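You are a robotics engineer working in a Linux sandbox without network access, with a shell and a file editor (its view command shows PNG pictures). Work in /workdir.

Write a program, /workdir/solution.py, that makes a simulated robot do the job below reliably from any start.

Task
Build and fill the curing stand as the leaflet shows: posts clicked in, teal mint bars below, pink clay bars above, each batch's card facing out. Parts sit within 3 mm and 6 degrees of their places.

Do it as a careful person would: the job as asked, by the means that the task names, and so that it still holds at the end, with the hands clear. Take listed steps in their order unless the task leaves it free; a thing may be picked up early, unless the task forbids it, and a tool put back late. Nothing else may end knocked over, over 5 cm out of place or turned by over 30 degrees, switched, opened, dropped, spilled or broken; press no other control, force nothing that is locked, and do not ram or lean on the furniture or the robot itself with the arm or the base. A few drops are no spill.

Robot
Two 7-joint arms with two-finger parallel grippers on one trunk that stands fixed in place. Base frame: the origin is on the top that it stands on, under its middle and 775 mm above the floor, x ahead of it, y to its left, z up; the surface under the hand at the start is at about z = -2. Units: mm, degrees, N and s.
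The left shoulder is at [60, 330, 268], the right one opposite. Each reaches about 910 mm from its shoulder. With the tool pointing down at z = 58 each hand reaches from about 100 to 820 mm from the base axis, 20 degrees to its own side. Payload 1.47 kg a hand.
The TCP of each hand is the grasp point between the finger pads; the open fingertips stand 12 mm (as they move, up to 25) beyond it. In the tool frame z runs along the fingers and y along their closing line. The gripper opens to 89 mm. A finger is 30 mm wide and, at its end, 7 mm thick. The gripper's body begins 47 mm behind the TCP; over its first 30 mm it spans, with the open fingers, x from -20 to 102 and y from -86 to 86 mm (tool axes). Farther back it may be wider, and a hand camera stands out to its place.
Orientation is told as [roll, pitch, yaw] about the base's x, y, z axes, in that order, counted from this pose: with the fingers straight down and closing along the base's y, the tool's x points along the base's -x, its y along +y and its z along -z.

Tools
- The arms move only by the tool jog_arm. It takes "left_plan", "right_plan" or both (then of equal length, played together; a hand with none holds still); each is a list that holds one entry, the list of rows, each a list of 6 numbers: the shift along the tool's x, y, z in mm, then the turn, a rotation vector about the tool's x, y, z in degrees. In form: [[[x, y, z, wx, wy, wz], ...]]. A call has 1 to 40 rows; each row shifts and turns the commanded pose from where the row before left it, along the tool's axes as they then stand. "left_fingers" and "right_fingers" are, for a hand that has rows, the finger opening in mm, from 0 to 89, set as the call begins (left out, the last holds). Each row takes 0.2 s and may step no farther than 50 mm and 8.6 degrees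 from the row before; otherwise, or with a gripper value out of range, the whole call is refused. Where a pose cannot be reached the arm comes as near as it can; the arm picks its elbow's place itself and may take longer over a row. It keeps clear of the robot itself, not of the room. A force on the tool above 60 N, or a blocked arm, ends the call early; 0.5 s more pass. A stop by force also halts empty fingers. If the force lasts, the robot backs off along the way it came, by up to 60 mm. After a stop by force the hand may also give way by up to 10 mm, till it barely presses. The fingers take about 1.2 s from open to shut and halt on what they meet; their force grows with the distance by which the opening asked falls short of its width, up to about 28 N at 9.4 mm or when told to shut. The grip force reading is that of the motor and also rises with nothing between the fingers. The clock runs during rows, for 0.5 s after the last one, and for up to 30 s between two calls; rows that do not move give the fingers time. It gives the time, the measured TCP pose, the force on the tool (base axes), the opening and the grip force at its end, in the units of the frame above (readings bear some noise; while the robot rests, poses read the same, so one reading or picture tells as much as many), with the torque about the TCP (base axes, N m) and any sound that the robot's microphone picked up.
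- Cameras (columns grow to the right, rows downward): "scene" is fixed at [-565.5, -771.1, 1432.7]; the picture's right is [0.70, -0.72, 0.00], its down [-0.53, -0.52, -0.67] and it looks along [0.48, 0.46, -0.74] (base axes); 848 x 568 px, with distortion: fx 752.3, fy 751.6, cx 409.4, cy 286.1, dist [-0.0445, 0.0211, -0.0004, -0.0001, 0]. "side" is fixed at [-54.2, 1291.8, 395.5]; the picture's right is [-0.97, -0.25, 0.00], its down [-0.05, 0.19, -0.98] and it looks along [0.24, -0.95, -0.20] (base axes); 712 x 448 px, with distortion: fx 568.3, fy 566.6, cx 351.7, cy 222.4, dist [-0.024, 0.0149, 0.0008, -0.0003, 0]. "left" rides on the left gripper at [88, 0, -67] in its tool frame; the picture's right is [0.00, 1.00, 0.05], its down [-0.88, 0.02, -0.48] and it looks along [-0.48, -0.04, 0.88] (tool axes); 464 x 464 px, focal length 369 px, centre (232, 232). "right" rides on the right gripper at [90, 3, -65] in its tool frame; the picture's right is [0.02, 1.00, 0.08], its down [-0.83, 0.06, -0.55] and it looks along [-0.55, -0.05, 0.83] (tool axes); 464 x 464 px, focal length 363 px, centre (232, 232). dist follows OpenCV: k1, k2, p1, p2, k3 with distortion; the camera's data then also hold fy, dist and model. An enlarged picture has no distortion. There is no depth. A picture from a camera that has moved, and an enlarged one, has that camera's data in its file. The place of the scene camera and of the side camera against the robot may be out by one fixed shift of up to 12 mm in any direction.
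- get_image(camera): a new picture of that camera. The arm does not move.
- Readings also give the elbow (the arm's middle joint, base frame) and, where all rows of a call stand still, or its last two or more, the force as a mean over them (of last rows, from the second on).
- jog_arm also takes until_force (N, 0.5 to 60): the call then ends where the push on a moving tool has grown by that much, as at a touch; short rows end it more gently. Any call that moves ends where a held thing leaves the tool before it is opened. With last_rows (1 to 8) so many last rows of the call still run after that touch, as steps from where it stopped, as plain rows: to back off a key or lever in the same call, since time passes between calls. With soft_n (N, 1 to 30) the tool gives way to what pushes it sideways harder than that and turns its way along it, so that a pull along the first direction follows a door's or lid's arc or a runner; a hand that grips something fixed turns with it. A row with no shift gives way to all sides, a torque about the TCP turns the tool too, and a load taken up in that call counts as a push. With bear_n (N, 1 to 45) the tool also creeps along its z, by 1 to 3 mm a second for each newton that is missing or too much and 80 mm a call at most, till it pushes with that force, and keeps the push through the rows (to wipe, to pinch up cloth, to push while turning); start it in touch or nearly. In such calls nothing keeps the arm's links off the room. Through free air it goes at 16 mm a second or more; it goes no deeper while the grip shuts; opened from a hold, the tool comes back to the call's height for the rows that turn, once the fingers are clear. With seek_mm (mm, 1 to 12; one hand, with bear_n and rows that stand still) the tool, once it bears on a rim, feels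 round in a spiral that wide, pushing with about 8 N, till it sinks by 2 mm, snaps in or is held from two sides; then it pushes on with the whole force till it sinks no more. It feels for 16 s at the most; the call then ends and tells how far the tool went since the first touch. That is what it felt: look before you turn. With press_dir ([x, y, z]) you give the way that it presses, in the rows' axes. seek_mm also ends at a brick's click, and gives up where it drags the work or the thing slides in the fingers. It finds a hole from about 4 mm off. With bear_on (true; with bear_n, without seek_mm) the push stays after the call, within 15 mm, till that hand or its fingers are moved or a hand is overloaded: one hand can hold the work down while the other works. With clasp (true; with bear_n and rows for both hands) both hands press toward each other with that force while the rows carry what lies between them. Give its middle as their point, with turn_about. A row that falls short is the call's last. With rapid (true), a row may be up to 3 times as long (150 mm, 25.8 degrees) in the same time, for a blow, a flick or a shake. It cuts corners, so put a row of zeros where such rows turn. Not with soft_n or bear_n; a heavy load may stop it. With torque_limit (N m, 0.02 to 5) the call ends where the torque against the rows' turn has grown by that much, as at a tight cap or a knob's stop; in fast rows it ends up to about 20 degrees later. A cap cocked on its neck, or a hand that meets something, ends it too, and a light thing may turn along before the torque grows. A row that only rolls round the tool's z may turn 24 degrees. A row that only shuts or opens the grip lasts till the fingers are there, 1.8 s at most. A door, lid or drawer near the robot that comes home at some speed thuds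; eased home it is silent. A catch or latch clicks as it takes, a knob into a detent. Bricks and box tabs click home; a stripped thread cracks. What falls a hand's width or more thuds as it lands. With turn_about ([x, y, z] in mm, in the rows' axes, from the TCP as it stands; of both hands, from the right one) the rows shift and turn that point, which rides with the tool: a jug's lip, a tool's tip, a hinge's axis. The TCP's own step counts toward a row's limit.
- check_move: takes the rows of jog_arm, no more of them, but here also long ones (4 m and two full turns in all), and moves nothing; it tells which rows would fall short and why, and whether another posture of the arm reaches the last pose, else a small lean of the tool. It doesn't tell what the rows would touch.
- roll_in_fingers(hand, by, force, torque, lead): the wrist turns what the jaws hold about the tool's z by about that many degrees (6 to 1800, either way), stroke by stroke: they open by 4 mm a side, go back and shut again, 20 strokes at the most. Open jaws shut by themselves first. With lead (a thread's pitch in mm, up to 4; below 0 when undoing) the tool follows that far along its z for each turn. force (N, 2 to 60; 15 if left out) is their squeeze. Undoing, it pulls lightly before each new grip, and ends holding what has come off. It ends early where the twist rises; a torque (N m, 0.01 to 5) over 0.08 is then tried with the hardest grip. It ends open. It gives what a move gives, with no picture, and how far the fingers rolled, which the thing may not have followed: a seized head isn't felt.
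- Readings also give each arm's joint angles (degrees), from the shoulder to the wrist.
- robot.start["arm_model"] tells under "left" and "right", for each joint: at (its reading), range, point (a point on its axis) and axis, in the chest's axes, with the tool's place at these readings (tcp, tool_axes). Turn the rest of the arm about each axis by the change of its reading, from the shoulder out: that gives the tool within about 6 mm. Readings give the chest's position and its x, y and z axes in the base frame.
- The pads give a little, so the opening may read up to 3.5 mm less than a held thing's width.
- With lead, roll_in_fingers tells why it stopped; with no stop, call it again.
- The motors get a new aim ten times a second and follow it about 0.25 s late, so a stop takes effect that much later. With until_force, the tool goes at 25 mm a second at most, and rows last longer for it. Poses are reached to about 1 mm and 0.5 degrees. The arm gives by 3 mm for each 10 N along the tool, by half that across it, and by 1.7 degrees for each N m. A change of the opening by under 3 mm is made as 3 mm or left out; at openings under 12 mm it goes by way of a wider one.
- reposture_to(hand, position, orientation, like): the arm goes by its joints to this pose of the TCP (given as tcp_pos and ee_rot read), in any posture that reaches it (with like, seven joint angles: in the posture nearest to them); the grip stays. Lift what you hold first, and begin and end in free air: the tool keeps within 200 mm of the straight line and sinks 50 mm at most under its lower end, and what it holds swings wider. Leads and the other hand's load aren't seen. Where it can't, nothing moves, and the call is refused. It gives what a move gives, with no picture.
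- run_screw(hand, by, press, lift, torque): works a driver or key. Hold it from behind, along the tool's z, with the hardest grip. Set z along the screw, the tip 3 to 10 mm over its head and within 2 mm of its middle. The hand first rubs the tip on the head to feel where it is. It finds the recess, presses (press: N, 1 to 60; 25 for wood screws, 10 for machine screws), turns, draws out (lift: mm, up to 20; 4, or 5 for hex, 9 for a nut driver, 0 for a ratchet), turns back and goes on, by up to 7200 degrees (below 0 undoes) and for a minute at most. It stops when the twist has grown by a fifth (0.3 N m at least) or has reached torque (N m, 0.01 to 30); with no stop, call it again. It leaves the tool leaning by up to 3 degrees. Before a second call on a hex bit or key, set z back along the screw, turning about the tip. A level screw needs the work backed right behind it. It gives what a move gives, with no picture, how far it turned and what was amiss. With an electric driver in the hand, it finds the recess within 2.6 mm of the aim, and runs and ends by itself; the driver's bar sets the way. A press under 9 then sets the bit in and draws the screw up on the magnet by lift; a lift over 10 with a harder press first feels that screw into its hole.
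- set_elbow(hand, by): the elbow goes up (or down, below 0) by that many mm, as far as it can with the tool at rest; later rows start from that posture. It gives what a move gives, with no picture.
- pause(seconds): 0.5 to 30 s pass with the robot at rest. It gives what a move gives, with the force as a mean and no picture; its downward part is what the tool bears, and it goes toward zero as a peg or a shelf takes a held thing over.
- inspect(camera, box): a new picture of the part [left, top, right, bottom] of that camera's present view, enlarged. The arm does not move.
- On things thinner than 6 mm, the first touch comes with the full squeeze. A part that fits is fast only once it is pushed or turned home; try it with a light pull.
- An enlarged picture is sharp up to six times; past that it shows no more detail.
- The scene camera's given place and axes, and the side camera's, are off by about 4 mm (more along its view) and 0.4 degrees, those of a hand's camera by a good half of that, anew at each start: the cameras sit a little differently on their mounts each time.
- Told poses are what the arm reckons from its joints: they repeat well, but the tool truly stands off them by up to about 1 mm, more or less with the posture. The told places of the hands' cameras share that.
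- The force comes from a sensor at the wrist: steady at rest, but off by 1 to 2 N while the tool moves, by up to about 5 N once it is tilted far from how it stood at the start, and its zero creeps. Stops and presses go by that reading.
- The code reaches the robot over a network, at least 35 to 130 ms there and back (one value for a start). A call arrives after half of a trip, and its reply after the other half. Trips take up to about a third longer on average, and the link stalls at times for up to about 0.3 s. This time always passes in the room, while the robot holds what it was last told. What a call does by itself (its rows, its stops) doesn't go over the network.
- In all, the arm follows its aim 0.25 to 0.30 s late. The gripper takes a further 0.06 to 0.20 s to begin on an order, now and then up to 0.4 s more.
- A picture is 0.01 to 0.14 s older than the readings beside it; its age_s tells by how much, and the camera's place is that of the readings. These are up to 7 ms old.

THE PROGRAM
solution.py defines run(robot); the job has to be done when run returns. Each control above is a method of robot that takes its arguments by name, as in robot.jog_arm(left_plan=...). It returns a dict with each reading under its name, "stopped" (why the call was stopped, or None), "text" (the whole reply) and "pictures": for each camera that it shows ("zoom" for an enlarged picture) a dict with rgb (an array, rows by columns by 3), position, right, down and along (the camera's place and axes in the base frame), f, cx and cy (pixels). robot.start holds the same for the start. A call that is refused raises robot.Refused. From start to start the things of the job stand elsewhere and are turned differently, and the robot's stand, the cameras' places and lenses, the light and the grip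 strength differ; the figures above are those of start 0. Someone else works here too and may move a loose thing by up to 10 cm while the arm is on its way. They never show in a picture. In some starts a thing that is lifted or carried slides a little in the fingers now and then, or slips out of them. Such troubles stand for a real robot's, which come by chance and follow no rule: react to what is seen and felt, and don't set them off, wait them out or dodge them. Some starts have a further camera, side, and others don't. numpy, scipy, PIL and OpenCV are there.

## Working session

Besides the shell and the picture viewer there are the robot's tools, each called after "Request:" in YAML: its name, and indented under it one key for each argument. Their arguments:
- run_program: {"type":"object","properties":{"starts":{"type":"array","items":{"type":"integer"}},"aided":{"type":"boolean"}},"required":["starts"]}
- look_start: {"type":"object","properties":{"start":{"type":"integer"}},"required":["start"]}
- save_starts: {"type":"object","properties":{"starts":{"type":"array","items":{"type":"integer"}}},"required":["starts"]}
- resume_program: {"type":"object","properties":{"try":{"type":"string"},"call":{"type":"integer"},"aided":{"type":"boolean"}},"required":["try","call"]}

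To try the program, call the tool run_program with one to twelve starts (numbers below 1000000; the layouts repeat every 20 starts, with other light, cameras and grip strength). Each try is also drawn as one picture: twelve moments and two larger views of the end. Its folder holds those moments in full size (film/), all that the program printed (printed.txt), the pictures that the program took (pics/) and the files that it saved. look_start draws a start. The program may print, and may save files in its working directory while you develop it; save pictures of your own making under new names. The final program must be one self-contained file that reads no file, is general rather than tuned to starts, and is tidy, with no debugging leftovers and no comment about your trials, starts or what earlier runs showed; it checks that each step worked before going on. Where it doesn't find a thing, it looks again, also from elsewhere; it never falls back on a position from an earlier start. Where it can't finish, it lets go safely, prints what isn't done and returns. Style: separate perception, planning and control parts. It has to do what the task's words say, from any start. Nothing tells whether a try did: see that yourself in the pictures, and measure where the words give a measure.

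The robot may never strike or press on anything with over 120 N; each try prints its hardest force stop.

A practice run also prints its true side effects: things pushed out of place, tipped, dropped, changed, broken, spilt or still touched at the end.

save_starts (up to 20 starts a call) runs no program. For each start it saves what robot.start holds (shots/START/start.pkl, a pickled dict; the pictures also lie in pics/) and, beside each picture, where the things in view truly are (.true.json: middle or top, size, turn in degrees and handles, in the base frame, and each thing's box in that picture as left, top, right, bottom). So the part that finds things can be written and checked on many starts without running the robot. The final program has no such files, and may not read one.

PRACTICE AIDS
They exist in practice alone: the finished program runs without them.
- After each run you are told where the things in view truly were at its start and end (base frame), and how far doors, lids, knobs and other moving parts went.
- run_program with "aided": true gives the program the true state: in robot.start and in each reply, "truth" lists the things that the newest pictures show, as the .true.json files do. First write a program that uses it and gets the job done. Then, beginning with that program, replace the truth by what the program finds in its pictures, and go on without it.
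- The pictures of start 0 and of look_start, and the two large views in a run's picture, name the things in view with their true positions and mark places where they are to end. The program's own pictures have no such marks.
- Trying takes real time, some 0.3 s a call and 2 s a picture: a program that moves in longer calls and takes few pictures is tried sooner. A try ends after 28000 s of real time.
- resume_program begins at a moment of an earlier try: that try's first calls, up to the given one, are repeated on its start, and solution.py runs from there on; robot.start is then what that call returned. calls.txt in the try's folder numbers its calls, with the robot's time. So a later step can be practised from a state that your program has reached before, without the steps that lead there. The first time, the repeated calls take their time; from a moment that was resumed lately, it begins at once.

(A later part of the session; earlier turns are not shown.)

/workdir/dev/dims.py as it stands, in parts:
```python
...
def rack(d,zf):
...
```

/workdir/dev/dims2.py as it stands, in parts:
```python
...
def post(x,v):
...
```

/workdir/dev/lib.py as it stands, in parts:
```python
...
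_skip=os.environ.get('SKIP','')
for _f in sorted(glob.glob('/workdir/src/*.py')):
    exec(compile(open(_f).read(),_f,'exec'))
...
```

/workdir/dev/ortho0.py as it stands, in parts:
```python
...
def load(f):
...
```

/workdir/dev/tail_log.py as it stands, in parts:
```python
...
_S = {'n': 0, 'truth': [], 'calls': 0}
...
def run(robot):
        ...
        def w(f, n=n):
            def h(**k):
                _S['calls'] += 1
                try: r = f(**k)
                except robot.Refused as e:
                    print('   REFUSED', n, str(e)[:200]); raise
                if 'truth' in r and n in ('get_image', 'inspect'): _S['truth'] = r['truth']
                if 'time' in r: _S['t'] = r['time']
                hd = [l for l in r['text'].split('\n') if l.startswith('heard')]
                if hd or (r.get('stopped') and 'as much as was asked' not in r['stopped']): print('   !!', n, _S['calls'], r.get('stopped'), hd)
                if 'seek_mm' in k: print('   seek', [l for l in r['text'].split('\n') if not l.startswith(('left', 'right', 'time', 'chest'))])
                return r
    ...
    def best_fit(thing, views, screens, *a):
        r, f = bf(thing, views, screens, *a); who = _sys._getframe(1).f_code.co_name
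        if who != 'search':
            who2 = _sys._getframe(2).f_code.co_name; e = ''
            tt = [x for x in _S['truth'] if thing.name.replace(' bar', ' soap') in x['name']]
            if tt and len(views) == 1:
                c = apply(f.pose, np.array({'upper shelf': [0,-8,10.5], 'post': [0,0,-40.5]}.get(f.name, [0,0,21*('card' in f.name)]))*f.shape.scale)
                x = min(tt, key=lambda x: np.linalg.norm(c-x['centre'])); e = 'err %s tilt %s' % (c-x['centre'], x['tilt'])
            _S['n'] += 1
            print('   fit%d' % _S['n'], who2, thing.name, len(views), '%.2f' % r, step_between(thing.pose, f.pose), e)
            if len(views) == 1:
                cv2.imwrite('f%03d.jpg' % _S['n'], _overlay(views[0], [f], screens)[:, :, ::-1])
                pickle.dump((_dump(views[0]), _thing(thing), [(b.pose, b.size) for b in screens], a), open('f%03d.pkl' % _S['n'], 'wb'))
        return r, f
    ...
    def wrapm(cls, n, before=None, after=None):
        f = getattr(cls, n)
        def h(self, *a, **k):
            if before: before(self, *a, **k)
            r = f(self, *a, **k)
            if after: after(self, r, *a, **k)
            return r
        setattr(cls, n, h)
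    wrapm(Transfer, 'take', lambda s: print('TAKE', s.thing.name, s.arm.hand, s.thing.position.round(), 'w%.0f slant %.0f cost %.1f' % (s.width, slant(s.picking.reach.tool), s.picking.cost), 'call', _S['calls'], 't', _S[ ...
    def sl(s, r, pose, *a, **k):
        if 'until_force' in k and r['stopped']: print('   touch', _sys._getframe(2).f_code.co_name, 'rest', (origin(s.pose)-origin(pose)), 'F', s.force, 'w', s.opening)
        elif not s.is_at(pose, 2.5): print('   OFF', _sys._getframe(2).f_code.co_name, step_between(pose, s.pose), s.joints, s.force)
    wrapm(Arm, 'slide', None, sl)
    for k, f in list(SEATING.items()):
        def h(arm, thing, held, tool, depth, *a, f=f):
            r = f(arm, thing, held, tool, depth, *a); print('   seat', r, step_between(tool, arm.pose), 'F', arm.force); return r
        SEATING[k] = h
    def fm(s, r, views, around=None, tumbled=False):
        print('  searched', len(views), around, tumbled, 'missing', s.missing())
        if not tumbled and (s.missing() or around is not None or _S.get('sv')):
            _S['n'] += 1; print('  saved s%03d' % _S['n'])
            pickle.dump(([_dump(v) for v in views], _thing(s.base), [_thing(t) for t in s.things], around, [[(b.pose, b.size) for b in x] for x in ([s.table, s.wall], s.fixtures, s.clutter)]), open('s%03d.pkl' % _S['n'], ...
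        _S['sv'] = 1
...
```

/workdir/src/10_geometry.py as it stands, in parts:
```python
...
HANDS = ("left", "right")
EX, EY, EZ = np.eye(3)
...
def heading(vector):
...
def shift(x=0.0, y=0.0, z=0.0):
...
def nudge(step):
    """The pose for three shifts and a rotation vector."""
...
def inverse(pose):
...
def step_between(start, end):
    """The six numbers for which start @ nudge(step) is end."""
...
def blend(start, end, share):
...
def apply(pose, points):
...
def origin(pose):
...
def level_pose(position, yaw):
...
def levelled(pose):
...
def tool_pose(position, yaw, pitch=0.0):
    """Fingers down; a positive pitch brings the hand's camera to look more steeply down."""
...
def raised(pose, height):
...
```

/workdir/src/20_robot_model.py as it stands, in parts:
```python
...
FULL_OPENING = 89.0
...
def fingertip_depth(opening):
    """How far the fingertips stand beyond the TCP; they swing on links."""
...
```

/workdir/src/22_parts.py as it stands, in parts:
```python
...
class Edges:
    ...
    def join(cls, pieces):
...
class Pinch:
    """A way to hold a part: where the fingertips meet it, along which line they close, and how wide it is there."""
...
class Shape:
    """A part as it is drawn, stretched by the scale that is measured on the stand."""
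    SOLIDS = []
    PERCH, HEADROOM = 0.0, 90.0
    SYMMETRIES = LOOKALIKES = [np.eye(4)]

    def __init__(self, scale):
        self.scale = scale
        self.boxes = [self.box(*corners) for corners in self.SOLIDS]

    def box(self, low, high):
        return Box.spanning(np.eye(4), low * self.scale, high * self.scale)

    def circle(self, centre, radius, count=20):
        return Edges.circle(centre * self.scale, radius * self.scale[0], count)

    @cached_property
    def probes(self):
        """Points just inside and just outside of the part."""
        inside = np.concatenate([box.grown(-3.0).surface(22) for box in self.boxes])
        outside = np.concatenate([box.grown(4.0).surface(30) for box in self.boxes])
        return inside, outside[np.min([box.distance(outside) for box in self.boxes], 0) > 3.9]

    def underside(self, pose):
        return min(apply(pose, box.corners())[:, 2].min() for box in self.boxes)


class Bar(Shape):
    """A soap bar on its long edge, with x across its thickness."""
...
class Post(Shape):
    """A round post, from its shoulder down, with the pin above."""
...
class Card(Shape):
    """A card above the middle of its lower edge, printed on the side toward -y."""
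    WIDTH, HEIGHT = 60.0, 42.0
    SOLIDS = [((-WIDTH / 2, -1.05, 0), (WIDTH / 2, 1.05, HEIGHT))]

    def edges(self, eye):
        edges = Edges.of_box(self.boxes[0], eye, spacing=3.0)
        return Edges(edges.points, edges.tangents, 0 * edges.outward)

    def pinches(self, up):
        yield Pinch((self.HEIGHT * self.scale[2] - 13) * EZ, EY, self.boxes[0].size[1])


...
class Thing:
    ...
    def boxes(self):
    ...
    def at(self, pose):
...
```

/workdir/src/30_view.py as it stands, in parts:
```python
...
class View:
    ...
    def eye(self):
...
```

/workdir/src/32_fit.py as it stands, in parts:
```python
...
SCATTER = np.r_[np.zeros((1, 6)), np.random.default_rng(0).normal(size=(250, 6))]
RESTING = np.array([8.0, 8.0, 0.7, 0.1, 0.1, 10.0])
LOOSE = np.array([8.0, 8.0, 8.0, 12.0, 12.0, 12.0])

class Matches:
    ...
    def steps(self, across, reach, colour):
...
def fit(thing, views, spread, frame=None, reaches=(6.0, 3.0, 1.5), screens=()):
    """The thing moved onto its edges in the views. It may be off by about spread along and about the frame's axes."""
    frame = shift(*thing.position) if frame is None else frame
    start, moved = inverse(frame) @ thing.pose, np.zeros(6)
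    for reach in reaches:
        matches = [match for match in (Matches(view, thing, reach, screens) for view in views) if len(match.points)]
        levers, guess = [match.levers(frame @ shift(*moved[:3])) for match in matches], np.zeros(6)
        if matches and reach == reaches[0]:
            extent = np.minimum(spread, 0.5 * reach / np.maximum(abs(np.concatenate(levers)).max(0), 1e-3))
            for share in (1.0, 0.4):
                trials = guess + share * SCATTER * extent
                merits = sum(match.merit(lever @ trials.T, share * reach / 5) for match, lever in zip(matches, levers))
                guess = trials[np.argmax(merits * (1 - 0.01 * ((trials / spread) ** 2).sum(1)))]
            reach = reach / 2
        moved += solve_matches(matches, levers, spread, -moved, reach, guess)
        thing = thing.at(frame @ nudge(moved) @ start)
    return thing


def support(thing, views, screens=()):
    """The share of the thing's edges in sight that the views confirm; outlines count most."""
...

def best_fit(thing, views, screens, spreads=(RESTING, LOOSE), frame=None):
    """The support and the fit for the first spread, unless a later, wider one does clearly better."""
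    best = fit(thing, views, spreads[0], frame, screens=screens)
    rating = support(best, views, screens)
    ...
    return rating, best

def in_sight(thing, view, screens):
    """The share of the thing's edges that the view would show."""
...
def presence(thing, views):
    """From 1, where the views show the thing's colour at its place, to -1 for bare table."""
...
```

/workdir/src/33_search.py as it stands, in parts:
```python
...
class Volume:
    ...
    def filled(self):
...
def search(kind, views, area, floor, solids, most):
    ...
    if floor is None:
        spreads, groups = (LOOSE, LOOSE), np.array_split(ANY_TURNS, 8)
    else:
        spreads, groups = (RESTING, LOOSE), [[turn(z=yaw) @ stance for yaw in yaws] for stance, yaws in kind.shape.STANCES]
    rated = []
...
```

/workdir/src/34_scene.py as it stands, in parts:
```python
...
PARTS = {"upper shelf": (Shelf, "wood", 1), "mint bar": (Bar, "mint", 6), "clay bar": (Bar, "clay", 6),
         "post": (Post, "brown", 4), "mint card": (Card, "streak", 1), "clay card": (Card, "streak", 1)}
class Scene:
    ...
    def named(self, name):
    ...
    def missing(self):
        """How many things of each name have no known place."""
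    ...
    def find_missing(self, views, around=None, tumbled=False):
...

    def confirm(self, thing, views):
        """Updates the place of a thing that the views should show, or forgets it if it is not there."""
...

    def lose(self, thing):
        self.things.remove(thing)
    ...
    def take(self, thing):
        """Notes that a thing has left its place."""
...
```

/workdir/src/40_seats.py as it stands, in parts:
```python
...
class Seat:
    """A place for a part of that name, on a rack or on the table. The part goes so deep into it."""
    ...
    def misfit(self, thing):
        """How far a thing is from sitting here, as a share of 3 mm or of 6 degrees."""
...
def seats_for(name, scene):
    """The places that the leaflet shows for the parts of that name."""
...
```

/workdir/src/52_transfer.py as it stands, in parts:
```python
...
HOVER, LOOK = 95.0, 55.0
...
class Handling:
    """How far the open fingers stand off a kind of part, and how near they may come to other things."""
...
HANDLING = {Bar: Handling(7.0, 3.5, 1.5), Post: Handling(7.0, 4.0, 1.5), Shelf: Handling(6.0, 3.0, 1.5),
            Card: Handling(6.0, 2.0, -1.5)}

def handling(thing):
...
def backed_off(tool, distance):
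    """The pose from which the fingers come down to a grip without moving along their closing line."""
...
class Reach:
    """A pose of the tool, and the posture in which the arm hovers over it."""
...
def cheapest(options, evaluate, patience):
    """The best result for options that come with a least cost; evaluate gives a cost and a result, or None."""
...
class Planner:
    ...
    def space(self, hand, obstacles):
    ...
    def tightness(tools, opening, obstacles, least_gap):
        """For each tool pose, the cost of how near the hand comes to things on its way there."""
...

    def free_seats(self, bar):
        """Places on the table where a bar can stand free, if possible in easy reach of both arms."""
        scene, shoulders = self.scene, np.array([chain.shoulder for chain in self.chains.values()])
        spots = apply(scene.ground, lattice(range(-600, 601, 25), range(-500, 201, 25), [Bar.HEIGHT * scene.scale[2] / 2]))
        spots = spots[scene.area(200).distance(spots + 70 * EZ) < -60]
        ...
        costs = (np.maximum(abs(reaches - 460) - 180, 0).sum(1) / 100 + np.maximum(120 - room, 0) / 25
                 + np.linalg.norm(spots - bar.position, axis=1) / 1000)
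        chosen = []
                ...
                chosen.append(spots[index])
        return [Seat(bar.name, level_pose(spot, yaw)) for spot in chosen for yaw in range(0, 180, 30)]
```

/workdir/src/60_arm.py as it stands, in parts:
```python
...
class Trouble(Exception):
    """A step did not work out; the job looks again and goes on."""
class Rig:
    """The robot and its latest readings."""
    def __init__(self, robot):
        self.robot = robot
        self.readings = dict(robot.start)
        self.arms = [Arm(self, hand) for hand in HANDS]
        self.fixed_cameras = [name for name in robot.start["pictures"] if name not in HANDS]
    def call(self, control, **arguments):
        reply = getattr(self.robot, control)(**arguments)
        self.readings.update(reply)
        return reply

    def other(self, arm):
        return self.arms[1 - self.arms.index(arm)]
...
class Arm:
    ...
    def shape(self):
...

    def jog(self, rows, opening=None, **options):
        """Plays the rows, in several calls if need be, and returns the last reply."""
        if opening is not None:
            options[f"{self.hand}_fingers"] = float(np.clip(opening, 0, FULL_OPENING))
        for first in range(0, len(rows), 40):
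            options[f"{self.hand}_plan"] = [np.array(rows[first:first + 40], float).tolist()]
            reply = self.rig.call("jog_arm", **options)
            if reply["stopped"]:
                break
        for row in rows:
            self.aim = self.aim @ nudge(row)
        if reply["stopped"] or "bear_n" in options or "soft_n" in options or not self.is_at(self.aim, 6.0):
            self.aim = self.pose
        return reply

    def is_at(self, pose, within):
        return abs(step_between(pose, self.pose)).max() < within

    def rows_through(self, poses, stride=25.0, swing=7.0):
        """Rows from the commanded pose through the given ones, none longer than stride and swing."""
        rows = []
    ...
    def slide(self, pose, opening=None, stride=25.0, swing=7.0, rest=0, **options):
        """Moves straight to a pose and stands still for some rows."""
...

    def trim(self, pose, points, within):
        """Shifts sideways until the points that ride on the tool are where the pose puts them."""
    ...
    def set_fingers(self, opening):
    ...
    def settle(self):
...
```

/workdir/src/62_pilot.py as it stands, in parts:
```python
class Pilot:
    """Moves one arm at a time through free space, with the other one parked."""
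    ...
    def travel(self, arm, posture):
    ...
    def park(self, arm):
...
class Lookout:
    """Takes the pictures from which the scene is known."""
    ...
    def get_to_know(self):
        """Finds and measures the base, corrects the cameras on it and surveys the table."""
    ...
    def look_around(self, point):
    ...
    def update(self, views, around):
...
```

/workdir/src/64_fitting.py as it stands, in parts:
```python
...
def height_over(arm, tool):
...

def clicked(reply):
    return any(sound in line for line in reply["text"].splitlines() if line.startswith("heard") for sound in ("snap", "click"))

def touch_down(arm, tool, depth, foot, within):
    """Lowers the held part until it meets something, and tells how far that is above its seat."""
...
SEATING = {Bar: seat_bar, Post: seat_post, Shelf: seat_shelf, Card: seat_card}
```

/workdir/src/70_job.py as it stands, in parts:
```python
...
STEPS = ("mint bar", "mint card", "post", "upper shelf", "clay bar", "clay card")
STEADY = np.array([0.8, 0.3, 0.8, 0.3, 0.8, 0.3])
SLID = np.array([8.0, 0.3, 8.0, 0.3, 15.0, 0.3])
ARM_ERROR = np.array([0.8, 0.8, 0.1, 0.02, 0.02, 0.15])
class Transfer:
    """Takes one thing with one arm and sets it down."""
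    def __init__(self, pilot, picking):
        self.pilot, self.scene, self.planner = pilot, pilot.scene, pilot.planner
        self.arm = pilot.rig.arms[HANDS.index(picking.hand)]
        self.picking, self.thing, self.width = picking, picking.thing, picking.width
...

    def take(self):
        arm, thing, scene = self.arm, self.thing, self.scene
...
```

View /workdir/v/a.png

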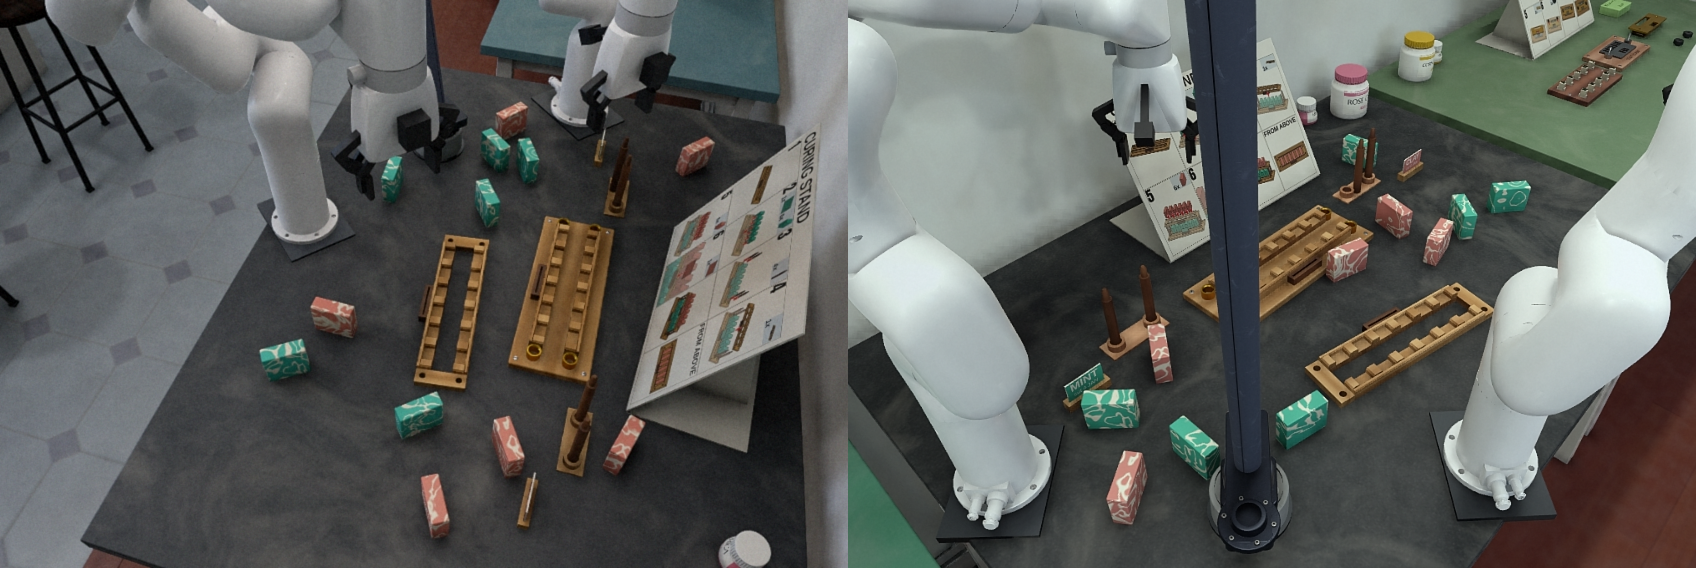

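```bash
cd /workdir && python3 - <<'EOF'
def sub(p,*pairs):
    p='/workdir/src/'+p; s=open(p).read()
    for a,b in zip(pairs[::2],pairs[1::2]):
        assert a in s,(p,a); s=s.replace(a,b)
    open(p,'w').write(s)
def between(p,a,b,new):
    p='/workdir/src/'+p; s=open(p).read(); i=s.index(a); j=s.index(b,i) if b else len(s); open(p,'w').write(s[:i]+new+s[j:])
import inspect
open('/workdir/dev/ed.py','w').write('''def sub(p,*pairs):
    p='/workdir/src/'+p; s=open(p).read()
    for a,b in zip(pairs[::2],pairs[1::2]):
        assert a in s,(p,a); s=s.replace(a,b)
    open(p,'w').write(s)
def between(p,a,b,new):
    p='/workdir/src/'+p; s=open(p).read(); i=s.index(a); j=s.index(b,i) if b else len(s); open(p,'w').write(s[:i]+new+s[j:])
''')
sub('22_parts.py','''        yield Pinch((self.HEIGHT * self.scale[2] - 13) * EZ, EY, self.boxes[0].size[1])
''','''        for bite, cost in ((13, 0.0), (9, 1.5)):
            yield Pinch((self.HEIGHT * self.scale[2] - bite) * EZ, EY, self.boxes[0].size[1], cost)
''','''    PERCH, HEADROOM = 0.0, 90.0
''','''    PERCH, HEADROOM = 0.0, 90.0
    RESTING = np.array([8.0, 8.0, 0.7, 0.1, 0.1, 10.0])
''','''(WIDTH / 2, 1.05, HEIGHT))]
''','''(WIDTH / 2, 1.05, HEIGHT))]
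    RESTING = np.array([8.0, 8.0, 0.7, 3.0, 0.1, 10.0])
''')
sub('32_fit.py','RESTING = np.array([8.0, 8.0, 0.7, 0.1, 0.1, 10.0])\n','','frame = shift(*thing.position) if','frame = levelled(thing.pose) if')
between('32_fit.py','def best_fit','def in_sight','''def best_fit(thing, views, screens, spreads, frame=None):
    """The support and the fit nearest to the guess, unless one from a wider search does clearly better."""
    rating, best = -1.0, thing
    for spread, reaches in itertools.product(spreads, ((6.0, 3.0, 1.5), (14.0, 7.0, 3.0, 1.5))):
        if rating < 0.85:
            other = fit(thing, views, spread, frame, reaches, screens)
            other_rating = support(other, views, screens)
            if other_rating > rating + 0.08:
                rating, best = other_rating, other
    return rating, best


''')
sub('33_search.py','(LOOSE, LOOSE), np','(LOOSE,), np','''spreads, groups = (RESTING, LOOSE), [[''','''spreads = kind.shape.RESTING, LOOSE
        groups = [[''')
between('34_scene.py','    def confirm','    def lose','''    def confirm(self, thing, views, needed=0.5):
        """Updates the place of a thing that the views should show, or forgets it if it is not there."""
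        screens = self.screens(thing)
        views = [view for view in views if in_sight(thing, view, screens) > 0.3]
        if not views:
            return
        rating, fitted = best_fit(thing, views, screens, (thing.shape.RESTING, LOOSE))
        if thing in self.seated:
            moved = rating > 0.6 and abs(step_between(thing.pose, fitted.pose)[:5] / [4, 4, 4, 10, 10]).max() > 1
            if not moved and (rating > 0.3 or presence(thing, views) > 0):
                return
            self.seated.remove(thing)
        if rating < needed:
            self.lose(thing)
        elif rating > 0.45:
            thing.pose = fitted.pose

''')
sub('52_transfer.py','Card: Handling(6.0, 2.0, -1.5)','Card: Handling(6.0, 2.0, -3.0)','def free_seats(self, bar):','def free_seats(self, thing):','where a bar can','where a bar or a post can',
 '[Bar.HEIGHT * scene.scale[2] / 2]))','[30]))','spots - bar.position','spots - thing.position',
 '''        return [Seat(bar.name, level_pose(spot, yaw)) for spot in chosen for yaw in range(0, 180, 30)]
''','''        height = scene.floor - thing.shape.underside(np.eye(4))
        return [Seat(thing.name, level_pose([*spot[:2], height], yaw)) for spot in chosen
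                for yaw in (range(0, 180, 30) if isinstance(thing.shape, Bar) else [0])]

    def pressing(self, post, busy_hand, yaw):
        """The hand and the reach for pressing on a post's pin with shut fingertips, if possible at that yaw."""
        obstacles = self.scene.obstacles(post)
        point = apply(post.pose, Post.PIN_LENGTH * post.shape.scale * EZ) + fingertip_depth(0) * EZ
        turns = np.arange(-150, 181, 30)
        tools = [tool_pose(point, yaw + turned) for turned in turns]
        costs = self.tightness(tools, 0, obstacles, 3.0) + abs(turns) / 90

        def evaluate(least, hand, tool):
            posture, strain = self.space(hand, obstacles).posture([backed_off(tool, LOOK), tool])
            return least + strain, (hand, Reach(tool, posture, strain))

        return cheapest([(cost + 3 * (hand != busy_hand), (hand, tool)) for cost, tool in zip(costs, tools) for hand in HANDS],
                        evaluate, 6)
''')
between('60_arm.py','    def jog(','    def is_at','''    def jog(self, rows, opening=None, **options):
        """Plays the rows, in several calls if need be, and returns the last reply."""
        if opening is not None:
            options[f"{self.hand}_fingers"] = float(np.clip(opening, 0, FULL_OPENING))
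        for first in range(0, len(rows), 40):
            options[f"{self.hand}_plan"] = [np.array(rows[first:first + 40], float).tolist()]
            reply = self.rig.call("jog_arm", **options)
            if reply["stopped"]:
                break
        start = self.aim
        for row in rows:
            self.aim = self.aim @ nudge(row)
        if reply["stopped"]:
            way = origin(self.aim) - origin(start)
            self.aim = blend(start, self.aim, (origin(self.pose) - origin(start)) @ way / (way @ way + 1e-6))
        if "bear_n" in options or "soft_n" in options or not self.is_at(self.aim, 1.5 if reply["stopped"] else 6.0):
            self.aim = self.pose
        return reply

''')
sub('60_arm.py','''        self.readings.update(reply)
''','''        self.readings.update(reply)
        self.clicked |= any(line.startswith("heard") and ("snap" in line or "click" in line)
                            for line in reply["text"].splitlines())
''','''        self.readings = dict(robot.start)
''','''        self.readings, self.clicked = dict(robot.start), False
''','''    def trim(self''','''    def back_off(self, distance, gently):
        """Rises away from a grip, slowly over the first part of the way."""
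        rows = self.rows_through([backed_off(self.aim, gently)], 7)
        return self.jog(rows + self.rows_through([backed_off(self.aim, distance - gently)]) + [self.STILL])

    def trim(self''')
between('64_fitting.py','def clicked','def touch_down','')
between('70_job.py','    def take(self)',None,'''    def take(self, needed):
        """Looks at the thing and its neighbours, whose edges must have the needed support, and lifts it."""
        arm, thing, scene = self.arm, self.thing, self.scene
        opening = min(self.width + 2 * handling(thing).taking, FULL_OPENING)
        self.pilot.park(self.pilot.rig.other(arm))
        self.pilot.travel(arm, self.picking.reach.posture)
        arm.set_fingers(opening)
        view = arm.view()
        for other in [other for other in scene.things if np.linalg.norm(other.position - thing.position) < 110]:
            if other not in scene.seated:
                scene.confirm(other, [view], needed if other is thing else needed - 0.25)
        if thing not in scene.things:
            raise Trouble(f"the {thing.name} is not where it was")
        tool = thing.pose @ inverse(self.held)
        if not np.isfinite(self.planner.tightness([tool], opening, scene.obstacles(thing), 0.0)[0]):
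            raise Trouble(f"there is no room for that grip on the {thing.name}")
        if arm.slide(tool, stride=5, until_force=6)["stopped"] or not self.grip():
            arm.set_fingers(opening)
            arm.slide(backed_off(tool, HOVER), stride=15)
            scene.lose(thing)
            raise Trouble(f"the fingers did not get hold of the {thing.name}")
        scene.take(thing)
        self.hold(inverse(nudge(step_between(tool, arm.pose) * [1, 0, 1, 0, 1, 0])) @ self.held)
        arm.back_off(HOVER, gently=20)
        self.feel()

    def grip(self):
        self.arm.set_fingers(0)
        return max(self.width - 5, 0.6) < self.arm.opening < self.width + 3

    def hold(self, held):
        self.held = held
        self.arm.load = self.thing.at(held).boxes

    def feel(self):
        if self.arm.opening < max(self.width - 6, 0.6):
            self.arm.load = []
            self.scene.last_seen = origin(self.arm.pose)
            raise Trouble(f"the {self.thing.name} slipped out of the fingers")

    def check_hold(self, view):
        """Sees how the thing sits in the fingers, and tells whether that is about as before."""
        pads = view.tool @ shift(z=fingertip_depth(self.width) - 10)
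        rating, fitted = best_fit(self.thing.at(view.tool @ self.held), [view], self.scene.screens(), (STEADY, SLID), pads)
        change = step_between(self.held, inverse(view.tool) @ fitted.pose)
        self.hold(inverse(view.tool) @ fitted.pose)
        return abs(change).max() < 6

    def put(self, seats):
        """Brings the thing into one of the seats and gives its pose there, or None if it does not go in."""
        arm, thing = self.arm, self.thing
        for _ in range(4):
            placing = self.planner.placing(arm.hand, thing, self.held, self.width, seats)
            if placing is None:
                break
            if not self.carry(placing.reach):
                seats = [seat for seat in seats if seat is not placing.seat] or seats
                continue
            view, seat = arm.view(), placing.seat
            if self.check_hold(view):
                goal = placing.goal
                if seat.rack:
                    screens = self.scene.screens(seat.rack) + thing.at(view.tool @ self.held).screens
                    seen = fit(seat.rack, [view], ARM_ERROR, shift(*origin(goal)), (2.5, 1.5), screens)
                    goal = seen.pose @ inverse(seat.rack.pose) @ goal
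                if SEATING[type(thing.shape)](arm, thing, self.held, goal @ inverse(self.held), seat.depth):
                    self.feel()
                    return placing.goal
            arm.back_off(HOVER - height_over(arm, placing.reach.tool), gently=20)
        return None

    def carry(self, reach):
        try:
            self.pilot.travel(self.arm, reach.posture)
            arrived = not self.arm.slide(backed_off(reach.tool, LOOK), stride=14, rest=1)["stopped"]
        except Trouble:
            arrived = False
        if not arrived:
            self.arm.settle()
        self.feel()
        return arrived

    def put_down_here(self):
        """Lowers the thing onto whatever is under it and gives its pose there."""
        arm = self.arm
        arm.slide(raised(arm.aim, self.scene.floor - origin(arm.pose)[2]), stride=5, until_force=4)
        return arm.pose @ self.held

    def leave(self, pose):
        arm, thing = self.arm, self.thing
        arm.set_fingers(self.width + 2 * handling(thing).leaving)
        arm.load, thing.pose = [], pose
        self.scene.things.append(thing)
        arm.back_off(HOVER, gently=28)
        self.scene.confirm(thing, [arm.view()])


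class Job:
    """Works through the leaflet's steps."""
    MOST_TROUBLES = 12

    def __init__(self, robot):
        self.rig = Rig(robot)
        self.pilot = Pilot(self.rig)
        self.lookout = Lookout(self.pilot)
        self.scene, self.busy_hand = None, HANDS[1]

    def left_to_do(self):
        seated = [thing.name for thing in self.scene.seated] if self.scene else []
        return {name: PARTS[name][2] - seated.count(name) for name in STEPS if seated.count(name) < PARTS[name][2]}

    def work(self):
        self.scene = self.lookout.get_to_know()
        troubles, fewest = 0, np.inf
        while self.left_to_do() and troubles < self.MOST_TROUBLES:
            try:
                if self.scene.missing():
                    self.lookout.find_missing()
                name = next(iter(self.left_to_do()))
                self.advance(name, troubles)
                self.tick_off(name)
                if name in CHECKED_STEPS and name not in self.left_to_do():
                    self.lookout.look_around(self.scene.base.position)
            except Trouble as trouble:
                print(f"Looking again: {trouble}.")
            left = sum(self.left_to_do().values())
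            troubles, fewest = (0, left) if left < fewest else (troubles + 1, fewest)

    def open_work(self, name):
        """The loose parts of that name, and their empty seats."""
        scene = self.scene
        seats = [seat for seat in seats_for(name, scene)
                 if not any(thing.name == name and seat.misfit(thing) < 3 for thing in scene.seated)]
        return [thing for thing in scene.named(name) if thing not in scene.seated], seats

    def tick_off(self, name):
        """Notes the parts that are seen in their seats; a post must also have clicked."""
        for thing, seat in itertools.product(*self.open_work(name)):
            if seat.misfit(thing) < 1:
                if isinstance(thing.shape, Post):
                    self.press_home(thing)
                self.scene.seated.append(thing)

    def advance(self, name, troubles):
        """Brings a part of that name to its seat. Failing that, sets it or a neighbour on a free spot."""
        self.tick_off(name)
        loose, seats = self.open_work(name)
        if not seats or self.move(loose, seats, troubles):
            return
        if not loose:
            raise Trouble(f"a {name} is nowhere to be seen")
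        standing = [thing for thing in self.scene.things if thing not in self.scene.seated]
        distances = [min(np.linalg.norm((other.position - thing.position)[:2]) for thing in loose) for other in standing]
        for distance, thing in sorted(zip(distances, standing), key=lambda entry: entry[0]):
            if distance < 200 and self.move([thing], self.pilot.planner.free_seats(thing), troubles):
                return
        self.scene.lose(loose[0])
        raise Trouble(f"there is no way to take the {name}")

    def move(self, things, seats, troubles):
        """Moves one of the things toward one of the seats, and tells whether there was a way to try that."""
        planner = self.pilot.planner
        picking = seats and planner.picking(things, seats, self.busy_hand, whim=max(troubles - 1, 0))
        if not picking:
            return False
        self.busy_hand, self.rig.clicked = picking.hand, False
        transfer, thing = Transfer(self.pilot, picking), picking.thing
        transfer.take(needed=0.6 - 0.08 * troubles)
        pose = transfer.put(seats)
        if pose is None:
            pose = transfer.put(planner.free_seats(thing) or [Seat(thing.name, thing.pose, depth=seats[0].depth)])
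        transfer.leave(transfer.put_down_here() if pose is None else pose)
        return True

    def press_home(self, post):
        """Presses on the post's pin with the shut fingertips until it clicks or goes no deeper."""
        rig = self.rig
        if not rig.clicked:
            plan = self.pilot.planner.pressing(post, self.busy_hand, heading(-rig.arm(self.busy_hand).pose[:3, 0]))
            if plan is None:
                raise Trouble("there is no way to press on the post")
            self.busy_hand, reach = plan
            arm = rig.arm(self.busy_hand)
            self.pilot.park(rig.other(arm))
            self.pilot.travel(arm, reach.posture)
            arm.slide(raised(reach.tool, 8), opening=0, stride=12, rest=1)
            for force in (18, 45):
                if not rig.clicked:
                    arm.slide(raised(reach.tool, -20), stride=1.5, until_force=force)
                    height = height_over(arm, reach.tool)
                    arm.slide(raised(reach.tool, LOOK if rig.clicked or force > 18 else 4))
            if not rig.clicked and not -8 < height < 3:
                self.scene.lose(post)
                raise Trouble("the post did not click in")
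        rig.clicked = False


def run(robot):
    job = Job(robot)
    try:
        job.work()
    except Trouble as trouble:
        print(f"Stopping: {trouble}.")
    for arm in job.rig.arms if job.pilot.planner else []:
        with suppress(Trouble):
            job.pilot.park(arm)
    left = ", ".join(f"{count} x {name}" for name, count in job.left_to_do().items())
    print(f"Not done: {left}." if left else "The stand is built and filled.")
''')
sub('70_job.py','pilot.rig.arms[HANDS.index(picking.hand)]','pilot.rig.arm(picking.hand)','STEADY =','CHECKED_STEPS = ("post", "clay card")\nSTEADY =')
sub('60_arm.py','    def other(self, arm):','    def arm(self, hand):\n        return self.arms[HANDS.index(hand)]\n\n    def other(self, arm):')
sub('../dev/tail_log.py',"wrapm(Transfer, 'take', lambda s: print","wrapm(Transfer, 'take', lambda s, **k: print","r.get('stopped'), hd)","'' if 'as much as' in str(r.get('stopped')) else r.get('stopped'), hd)","if tt and len(views) == 1:","if tt and len(views) == 1 and thing.name != 'post':","if not tumbled and (s.missing() or around is not None or _S.get('sv')):","if not tumbled and (s.missing() or _S.get('sv')):")
EOF
./mk.sh tail_log.py; cat > dev/sum.py <<'EOF'
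import sys,re,glob
for d in sorted((x for a in sys.argv[1:] for x in glob.glob('/workdir/runs/%s*'%a)),key=lambda x:(x.split('_')[0],int(x.split('start')[1]))):
    print('==',d.split('/')[-1]); take=''; last=[]
    for l in open(d+'/printed.txt'):
        l=re.sub(r' +',' ',l.rstrip()).replace('-0.','0.') if False else re.sub(r' +',' ',l.rstrip())
        if not l.strip(): continue
        show=True
        if l.startswith('TAKE'): take=l; show=False
        elif l.startswith(' fit'):
            m=re.match(r' fit\d+ (\w+) ([a-z ]+) (\d+) (-?[\d.]+) \[(.*?)\](?: err \[(.*?)\] tilt (\d+))?',l); r=float(m[4]); st=[abs(float(x)) for x in m[5].split()]
            e=max([abs(float(x)) for x in m[6].split()]) if m[6] else 0
            show=r<.55 or max(st[:5])>5 or e>2.2 or (m[1]=='leave' and m[7] and int(m[7])>3)
        elif l.startswith(' rack'): show=max(abs(float(x)) for x in l[l.index('[')+1:l.index(']')].split())>1.4
        elif l.startswith(' touch'): show='take' in l
        elif l.startswith(' seat'): show='False' in l or abs(float(l[l.index('[')+1:].split()[2]))>3
        elif l.startswith(' !!'): show="['heard: snap']" not in l
        elif l.startswith(' searched'): show='missing {}' not in l
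        elif l.startswith((' saved','SCENE')): show=False
        if show:
            if take and not l.startswith(('END','The st')): print(take[:take.index(' t ')]); take=''
            print(l[:200])
EOF
python3 - <<'EOF'
import json,glob,collections
c=collections.Counter()
for f in glob.glob('/workdir/shots/*/pics/*scene.true.json'):
    d=json.load(open(f)); d=d if isinstance(d,list) else d['things']
    for t in d:
        if 'card' in t['name']: c[t['tilt']]+=1
print(c)
EOF
```

```text
Counter({0: 48})
```

Request:
run_program:
  starts: [0,8,13,14,16,9]
  aided: true

```text
start 0: the program ran to its end; ended at 923 s after 583 calls; force stops 0; side effects: none; picture: runs/014_start0/film.png
truly, at the start (base frame, mm): upper shelf middle [241.0, 34.0, 9.0], turned -95.0 degrees; mint soap bar middle [480.0, -347.0, 27.0], turned -5.0 degrees; mint soap bar middle [283.0, -261.0, 27.0], turned -161.0 degrees; mint soap bar middle [186.0, 390.0, 27.0], turned -25.0 degrees; mint soap bar middle [236.0, -287.0, 27.0], turned 170.0 degrees; mint soap bar middle [66.0, -215.0, 27.0], turned 153.0 degrees; mint soap bar middle [363.0, -201.0, 27.0], turned -158.0 degrees; mint card middle [418.0, 413.0, 24.0], turned -93.0 degrees; clay soap bar middle [204.0, 272.0, 27.0], turned -112.0 degrees; clay soap bar middle [347.0, 281.0, 27.0], turned 88.0 degrees; clay soap bar middle [477.0, 421.0, 27.0], turned 7.0 degrees; clay soap bar middle [552.0, -190.0, 27.0], turned -82.0 degrees; clay soap bar middle [128.0, 204.0, 27.0], turned 163.0 degrees; clay soap bar middle [294.0, 235.0, 27.0], turned -155.0 degrees; clay card middle [381.0, -312.0, 24.0], turned -93.0 degrees; shelf post middle [456.0, 270.0, 64.0], turned -93.0 degrees
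truly, at the end (base frame, mm): upper shelf middle [382.0, 51.0, 126.0], turned -93.0 degrees; mint soap bar middle [385.0, -48.0, 53.0], turned 87.0 degrees; mint soap bar middle [386.0, -9.0, 53.0], turned -93.0 degrees; mint soap bar middle [394.0, 150.0, 53.0], turned -93.0 degrees; mint soap bar middle [391.0, 70.0, 53.0], turned 88.0 degrees; mint soap bar middle [393.0, 111.0, 53.0], turned -93.0 degrees; mint soap bar middle [389.0, 30.0, 53.0], turned -93.0 degrees; mint card middle [344.0, 52.0, 38.0], turned -93.0 degrees; clay soap bar middle [386.0, -9.0, 156.0], turned -93.0 degrees; clay soap bar middle [392.0, 110.0, 156.0], turned -93.0 degrees; clay soap bar middle [395.0, 149.0, 156.0], turned 87.0 degrees; clay soap bar middle [384.0, -49.0, 156.0], turned -93.0 degrees; clay soap bar middle [391.0, 71.0, 156.0], turned -93.0 degrees; clay soap bar middle [389.0, 30.0, 156.0], turned 87.0 degrees; clay card middle [344.0, 53.0, 141.0], turned -93.0 degrees; shelf post middle [369.0, 187.0, 74.0], turned 101.0 degrees

start 8: the program ran to its end; ended at 908 s after 657 calls; force stops 0; side effects: none; picture: runs/014_start8/film.png
truly, at the start (base frame, mm): upper shelf middle [259.0, 40.0, 1.0], turned 111.0 degrees; mint soap bar middle [236.0, 344.0, 17.0], turned -108.0 degrees; mint soap bar middle [432.0, 517.0, 17.0], turned -177.0 degrees; mint soap bar middle [258.0, -413.0, 17.0], turned 119.0 degrees; mint soap bar middle [498.0, 222.0, 17.0], turned 71.0 degrees; mint soap bar middle [272.0, 259.0, 17.0], turned -50.0 degrees; mint soap bar middle [650.0, 331.0, 17.0], turned -105.0 degrees; mint card middle [456.0, 428.0, 15.0], turned -90.0 degrees; clay soap bar middle [199.0, -285.0, 17.0], turned -3.0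 degrees; clay soap bar middle [406.0, -298.0, 17.0], turned 135.0 degrees; clay soap bar middle [310.0, -222.0, 17.0], turned -13.0 degrees; clay soap bar middle [402.0, 369.0, 17.0], turned -145.0 degrees; clay soap bar middle [569.0, -370.0, 17.0], turned -127.0 degrees; clay soap bar middle [468.0, -198.0, 27.0], turned -76.0 degrees; clay card middle [461.0, -393.0, 15.0], turned -90.0 degrees; shelf post middle [502.0, 293.0, 53.0], turned -73.0 degrees
truly, at the end (base frame, mm): upper shelf middle [259.0, 40.0, 1.0], turned 111.0 degrees; mint soap bar middle [449.0, -51.0, 43.0], turned 90.0 degrees; mint soap bar middle [448.0, 133.0, 43.0], turned 90.0 degrees; mint soap bar middle [450.0, -98.0, 43.0], turned 90.0 degrees; mint soap bar middle [449.0, -6.0, 43.0], turned -89.0 degrees; mint soap bar middle [448.0, 40.0, 43.0], turned 90.0 degrees; mint soap bar middle [449.0, 86.0, 43.0], turned 90.0 degrees; mint card middle [472.0, 427.0, 1.0], turned -87.0 degrees; clay soap bar middle [199.0, -285.0, 17.0], turned -3.0 degrees; clay soap bar middle [406.0, -298.0, 17.0], turned 135.0 degrees; clay soap bar middle [310.0, -222.0, 17.0], turned -13.0 degrees; clay soap bar middle [402.0, 369.0, 17.0], turned -145.0 degrees; clay soap bar middle [569.0, -370.0, 17.0], turned -127.0 degrees; clay soap bar middle [468.0, -198.0, 27.0], turned -76.0 degrees; clay card middle [461.0, -393.0, 15.0], turned -90.0 degrees; shelf post middle [502.0, 293.0, 53.0], turned -73.0 degrees

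start 13: the program ran to its end; ended at 276 s after 175 calls; force stops 0; side effects: none; picture: runs/014_start13/film.png
truly, at the start (base frame, mm): upper shelf middle [377.0, -203.0, 7.0], turned -40.0 degrees; mint soap bar middle [72.0, -146.0, 26.0], turned -133.0 degrees; mint soap bar middle [541.0, -357.0, 26.0], turned 174.0 degrees; mint soap bar middle [104.0, 73.0, 26.0], turned 91.0 degrees; mint soap bar middle [221.0, -24.0, 26.0], turned -103.0 degrees; mint soap bar middle [349.0, -489.0, 26.0], turned 167.0 degrees; mint soap bar middle [163.0, 110.0, 26.0], turned -110.0 degrees; mint card middle [201.0, 272.0, 23.0], turned -47.0 degrees; clay soap bar middle [313.0, -387.0, 26.0], turned -48.0 degrees; clay soap bar middle [45.0, 154.0, 26.0], turned -175.0 degrees; clay soap bar middle [651.0, -274.0, 26.0], turned 74.0 degrees; clay soap bar middle [672.0, -408.0, 26.0], turned 72.0 degrees; clay soap bar middle [737.0, -128.0, 26.0], turned -155.0 degrees; clay soap bar middle [327.0, 412.0, 26.0], turned 1.0 degrees; clay card middle [729.0, -290.0, 23.0], turned -47.0 degrees; shelf post middle [340.0, 197.0, 66.0], turned -47.0 degrees
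truly, at the end (base frame, mm): upper shelf middle [377.0, -203.0, 7.0], turned -40.0 degrees; mint soap bar middle [72.0, -146.0, 26.0], turned -133.0 degrees; mint soap bar middle [443.0, -2.0, 55.0], turned -47.0 degrees; mint soap bar middle [529.0, -95.0, 55.0], turned 134.0 degrees; mint soap bar middle [413.0, 29.0, 55.0], turned -47.0 degrees; mint soap bar middle [384.0, 61.0, 55.0], turned -47.0 degrees; mint soap bar middle [501.0, -64.0, 55.0], turned 133.0 degrees; mint card middle [201.0, 272.0, 23.0], turned -47.0 degrees; clay soap bar middle [313.0, -387.0, 26.0], turned -48.0 degrees; clay soap bar middle [45.0, 154.0, 26.0], turned -175.0 degrees; clay soap bar middle [651.0, -274.0, 26.0], turned 74.0 degrees; clay soap bar middle [672.0, -408.0, 26.0], turned 72.0 degrees; clay soap bar middle [737.0, -128.0, 26.0], turned -155.0 degrees; clay soap bar middle [327.0, 412.0, 26.0], turned 1.0 degrees; clay card middle [729.0, -290.0, 23.0], turned -47.0 degrees; shelf post middle [340.0, 197.0, 66.0], turned -47.0 degrees

start 14: the program ran to its end; ended at 733 s after 400 calls; force stops 0; side effects: none; picture: runs/014_start14/film.png
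truly, at the start (base frame, mm): upper shelf middle [219.0, 188.0, 8.0], turned -92.0 degrees; mint soap bar middle [356.0, 398.0, 10.0], turned 121.0 degrees; mint soap bar middle [70.0, -86.0, 25.0], turned -47.0 degrees; mint soap bar middle [332.0, -153.0, 25.0], turned 84.0 degrees; mint soap bar middle [305.0, 460.0, 10.0], turned 125.0 degrees; mint soap bar middle [314.0, 200.0, 25.0], turned 157.0 degrees; mint soap bar middle [393.0, 585.0, 25.0], turned 53.0 degrees; mint card middle [426.0, 511.0, 22.0], turned -91.0 degrees; clay soap bar middle [67.0, 464.0, 25.0], turned 119.0 degrees; clay soap bar middle [340.0, -54.0, 25.0], turned 44.0 degrees; clay soap bar middle [249.0, 469.0, 25.0], turned -16.0 degrees; clay soap bar middle [538.0, -151.0, 25.0], turned 3.0 degrees; clay soap bar middle [320.0, -292.0, 25.0], turned 34.0 degrees; clay card middle [408.0, -228.0, 22.0], turned -91.0 degrees; shelf post middle [464.0, 364.0, 60.0], turned -91.0 degrees; shelf post middle [466.0, 433.0, 60.0], turned -91.0 degrees
truly, at the end (base frame, mm):

start 16: the program ran to its end; ended at 646 s after 360 calls; force stops 0; side effects: none; picture: runs/014_start16/film.png
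truly, at the start (base frame, mm): upper shelf middle [293.0, -249.0, 6.0], turned 123.0 degrees; mint soap bar middle [117.0, -75.0, 23.0], turned 34.0 degrees; mint soap bar middle [586.0, -420.0, 23.0], turned 95.0 degrees; mint soap bar middle [834.0, -255.0, 23.0], turned 144.0 degrees; mint soap bar middle [77.0, 72.0, 23.0], turned -46.0 degrees; mint soap bar middle [147.0, 194.0, 23.0], turned 0.0 degrees; mint soap bar middle [649.0, -530.0, 23.0], turned -175.0 degrees; mint card middle [196.0, 239.0, 21.0], turned -45.0 degrees; clay soap bar middle [465.0, -182.0, 23.0], turned 30.0 degrees; clay soap bar middle [303.0, 391.0, 23.0], turned 128.0 degrees; clay soap bar middle [19.0, 155.0, 23.0], turned -101.0 degrees; clay soap bar middle [593.0, -288.0, 23.0], turned 122.0 degrees; clay soap bar middle [253.0, 133.0, 23.0], turned 101.0 degrees; clay soap bar middle [510.0, -356.0, 23.0], turned -122.0 degrees; clay card middle [786.0, -361.0, 21.0], turned -45.0 degrees; shelf post middle [344.0, 156.0, 61.0], turned -45.0 degrees
truly, at the end (base frame, mm): upper shelf middle [293.0, -249.0, 6.0], turned 123.0 degrees; mint soap bar middle [405.0, 13.0, 50.0], turned 135.0 degrees; mint soap bar middle [435.0, -20.0, 50.0], turned 134.0 degrees; mint soap bar middle [564.0, -150.0, 50.0], turned -45.0 degrees; mint soap bar middle [500.0, -85.0, 50.0], turned -46.0 degrees; mint soap bar middle [532.0, -117.0, 50.0], turned -46.0 degrees; mint soap bar middle [467.0, -52.0, 50.0], turned -45.0 degrees; mint card middle [196.0, 239.0, 21.0], turned -45.0 degrees; clay soap bar middle [465.0, -182.0, 23.0], turned 30.0 degrees; clay soap bar middle [303.0, 391.0, 23.0], turned 128.0 degrees; clay soap bar middle [19.0, 155.0, 23.0], turned -101.0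 degrees; clay soap bar middle [593.0, -288.0, 23.0], turned 122.0 degrees; clay soap bar middle [253.0, 133.0, 23.0], turned 101.0 degrees; clay soap bar middle [510.0, -356.0, 23.0], turned -122.0 degrees; clay card middle [786.0, -361.0, 21.0], turned -45.0 degrees; shelf post middle [344.0, 156.0, 61.0], turned -45.0 degrees

start 9: the program ran to its end; ended at 1695 s after 961 calls; force stops 0; side effects: none; picture: runs/014_start9/film.png
truly, at the start (base frame, mm): upper shelf middle [210.0, -151.0, 4.0], turned 81.0 degrees; mint soap bar middle [417.0, -14.0, 22.0], turned 1.0 degrees; mint soap bar middle [450.0, 396.0, 22.0], turned 141.0 degrees; mint soap bar middle [154.0, -457.0, 22.0], turned 104.0 degrees; mint soap bar middle [622.0, -296.0, 22.0], turned -1.0 degrees; mint soap bar middle [152.0, 195.0, 22.0], turned 44.0 degrees; mint soap bar middle [409.0, 87.0, 22.0], turned 105.0 degrees; mint card middle [491.0, 300.0, 19.0], turned -85.0 degrees; clay soap bar middle [426.0, -672.0, 22.0], turned -102.0 degrees; clay soap bar middle [469.0, -512.0, 22.0], turned -144.0 degrees; clay soap bar middle [455.0, -418.0, 22.0], turned -55.0 degrees; clay soap bar middle [353.0, -208.0, 22.0], turned 25.0 degrees; clay soap bar middle [673.0, -432.0, 22.0], turned -171.0 degrees; clay soap bar middle [267.0, 202.0, 22.0], turned 79.0 degrees; clay card middle [563.0, -556.0, 19.0], turned -85.0 degrees; shelf post middle [553.0, 139.0, 60.0], turned -85.0 degrees
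truly, at the end (base frame, mm): upper shelf middle [509.0, -128.0, 124.0], turned -85.0 degrees; mint soap bar middle [526.0, -243.0, 49.0], turned 95.0 degrees; mint soap bar middle [507.0, -14.0, 49.0], turned -85.0 degrees; mint soap bar middle [511.0, -59.0, 49.0], turned -85.0 degrees; mint soap bar middle [519.0, -152.0, 49.0], turned -85.0 degrees; mint soap bar middle [522.0, -197.0, 49.0], turned -85.0 degrees; mint card middle [464.0, -134.0, 34.0], turned -85.0 degrees; clay soap bar middle [519.0, -151.0, 154.0], turned 95.0 degrees; clay soap bar middle [522.0, -197.0, 154.0], turned -85.0 degrees; clay soap bar middle [527.0, -242.0, 154.0], turned -85.0 degrees; clay soap bar middle [516.0, -104.0, 154.0], turned 95.0 degrees; clay soap bar middle [507.0, -13.0, 154.0], turned -85.0 degrees; clay soap bar middle [511.0, -59.0, 154.0], turned 95.0 degrees; clay card middle [465.0, -132.0, 139.0], turned -85.0 degrees; shelf post middle [535.0, 31.0, 70.0], turned 54.0 degrees; shelf post middle [472.0, 26.0, 70.0], turned 32.0 degrees
```

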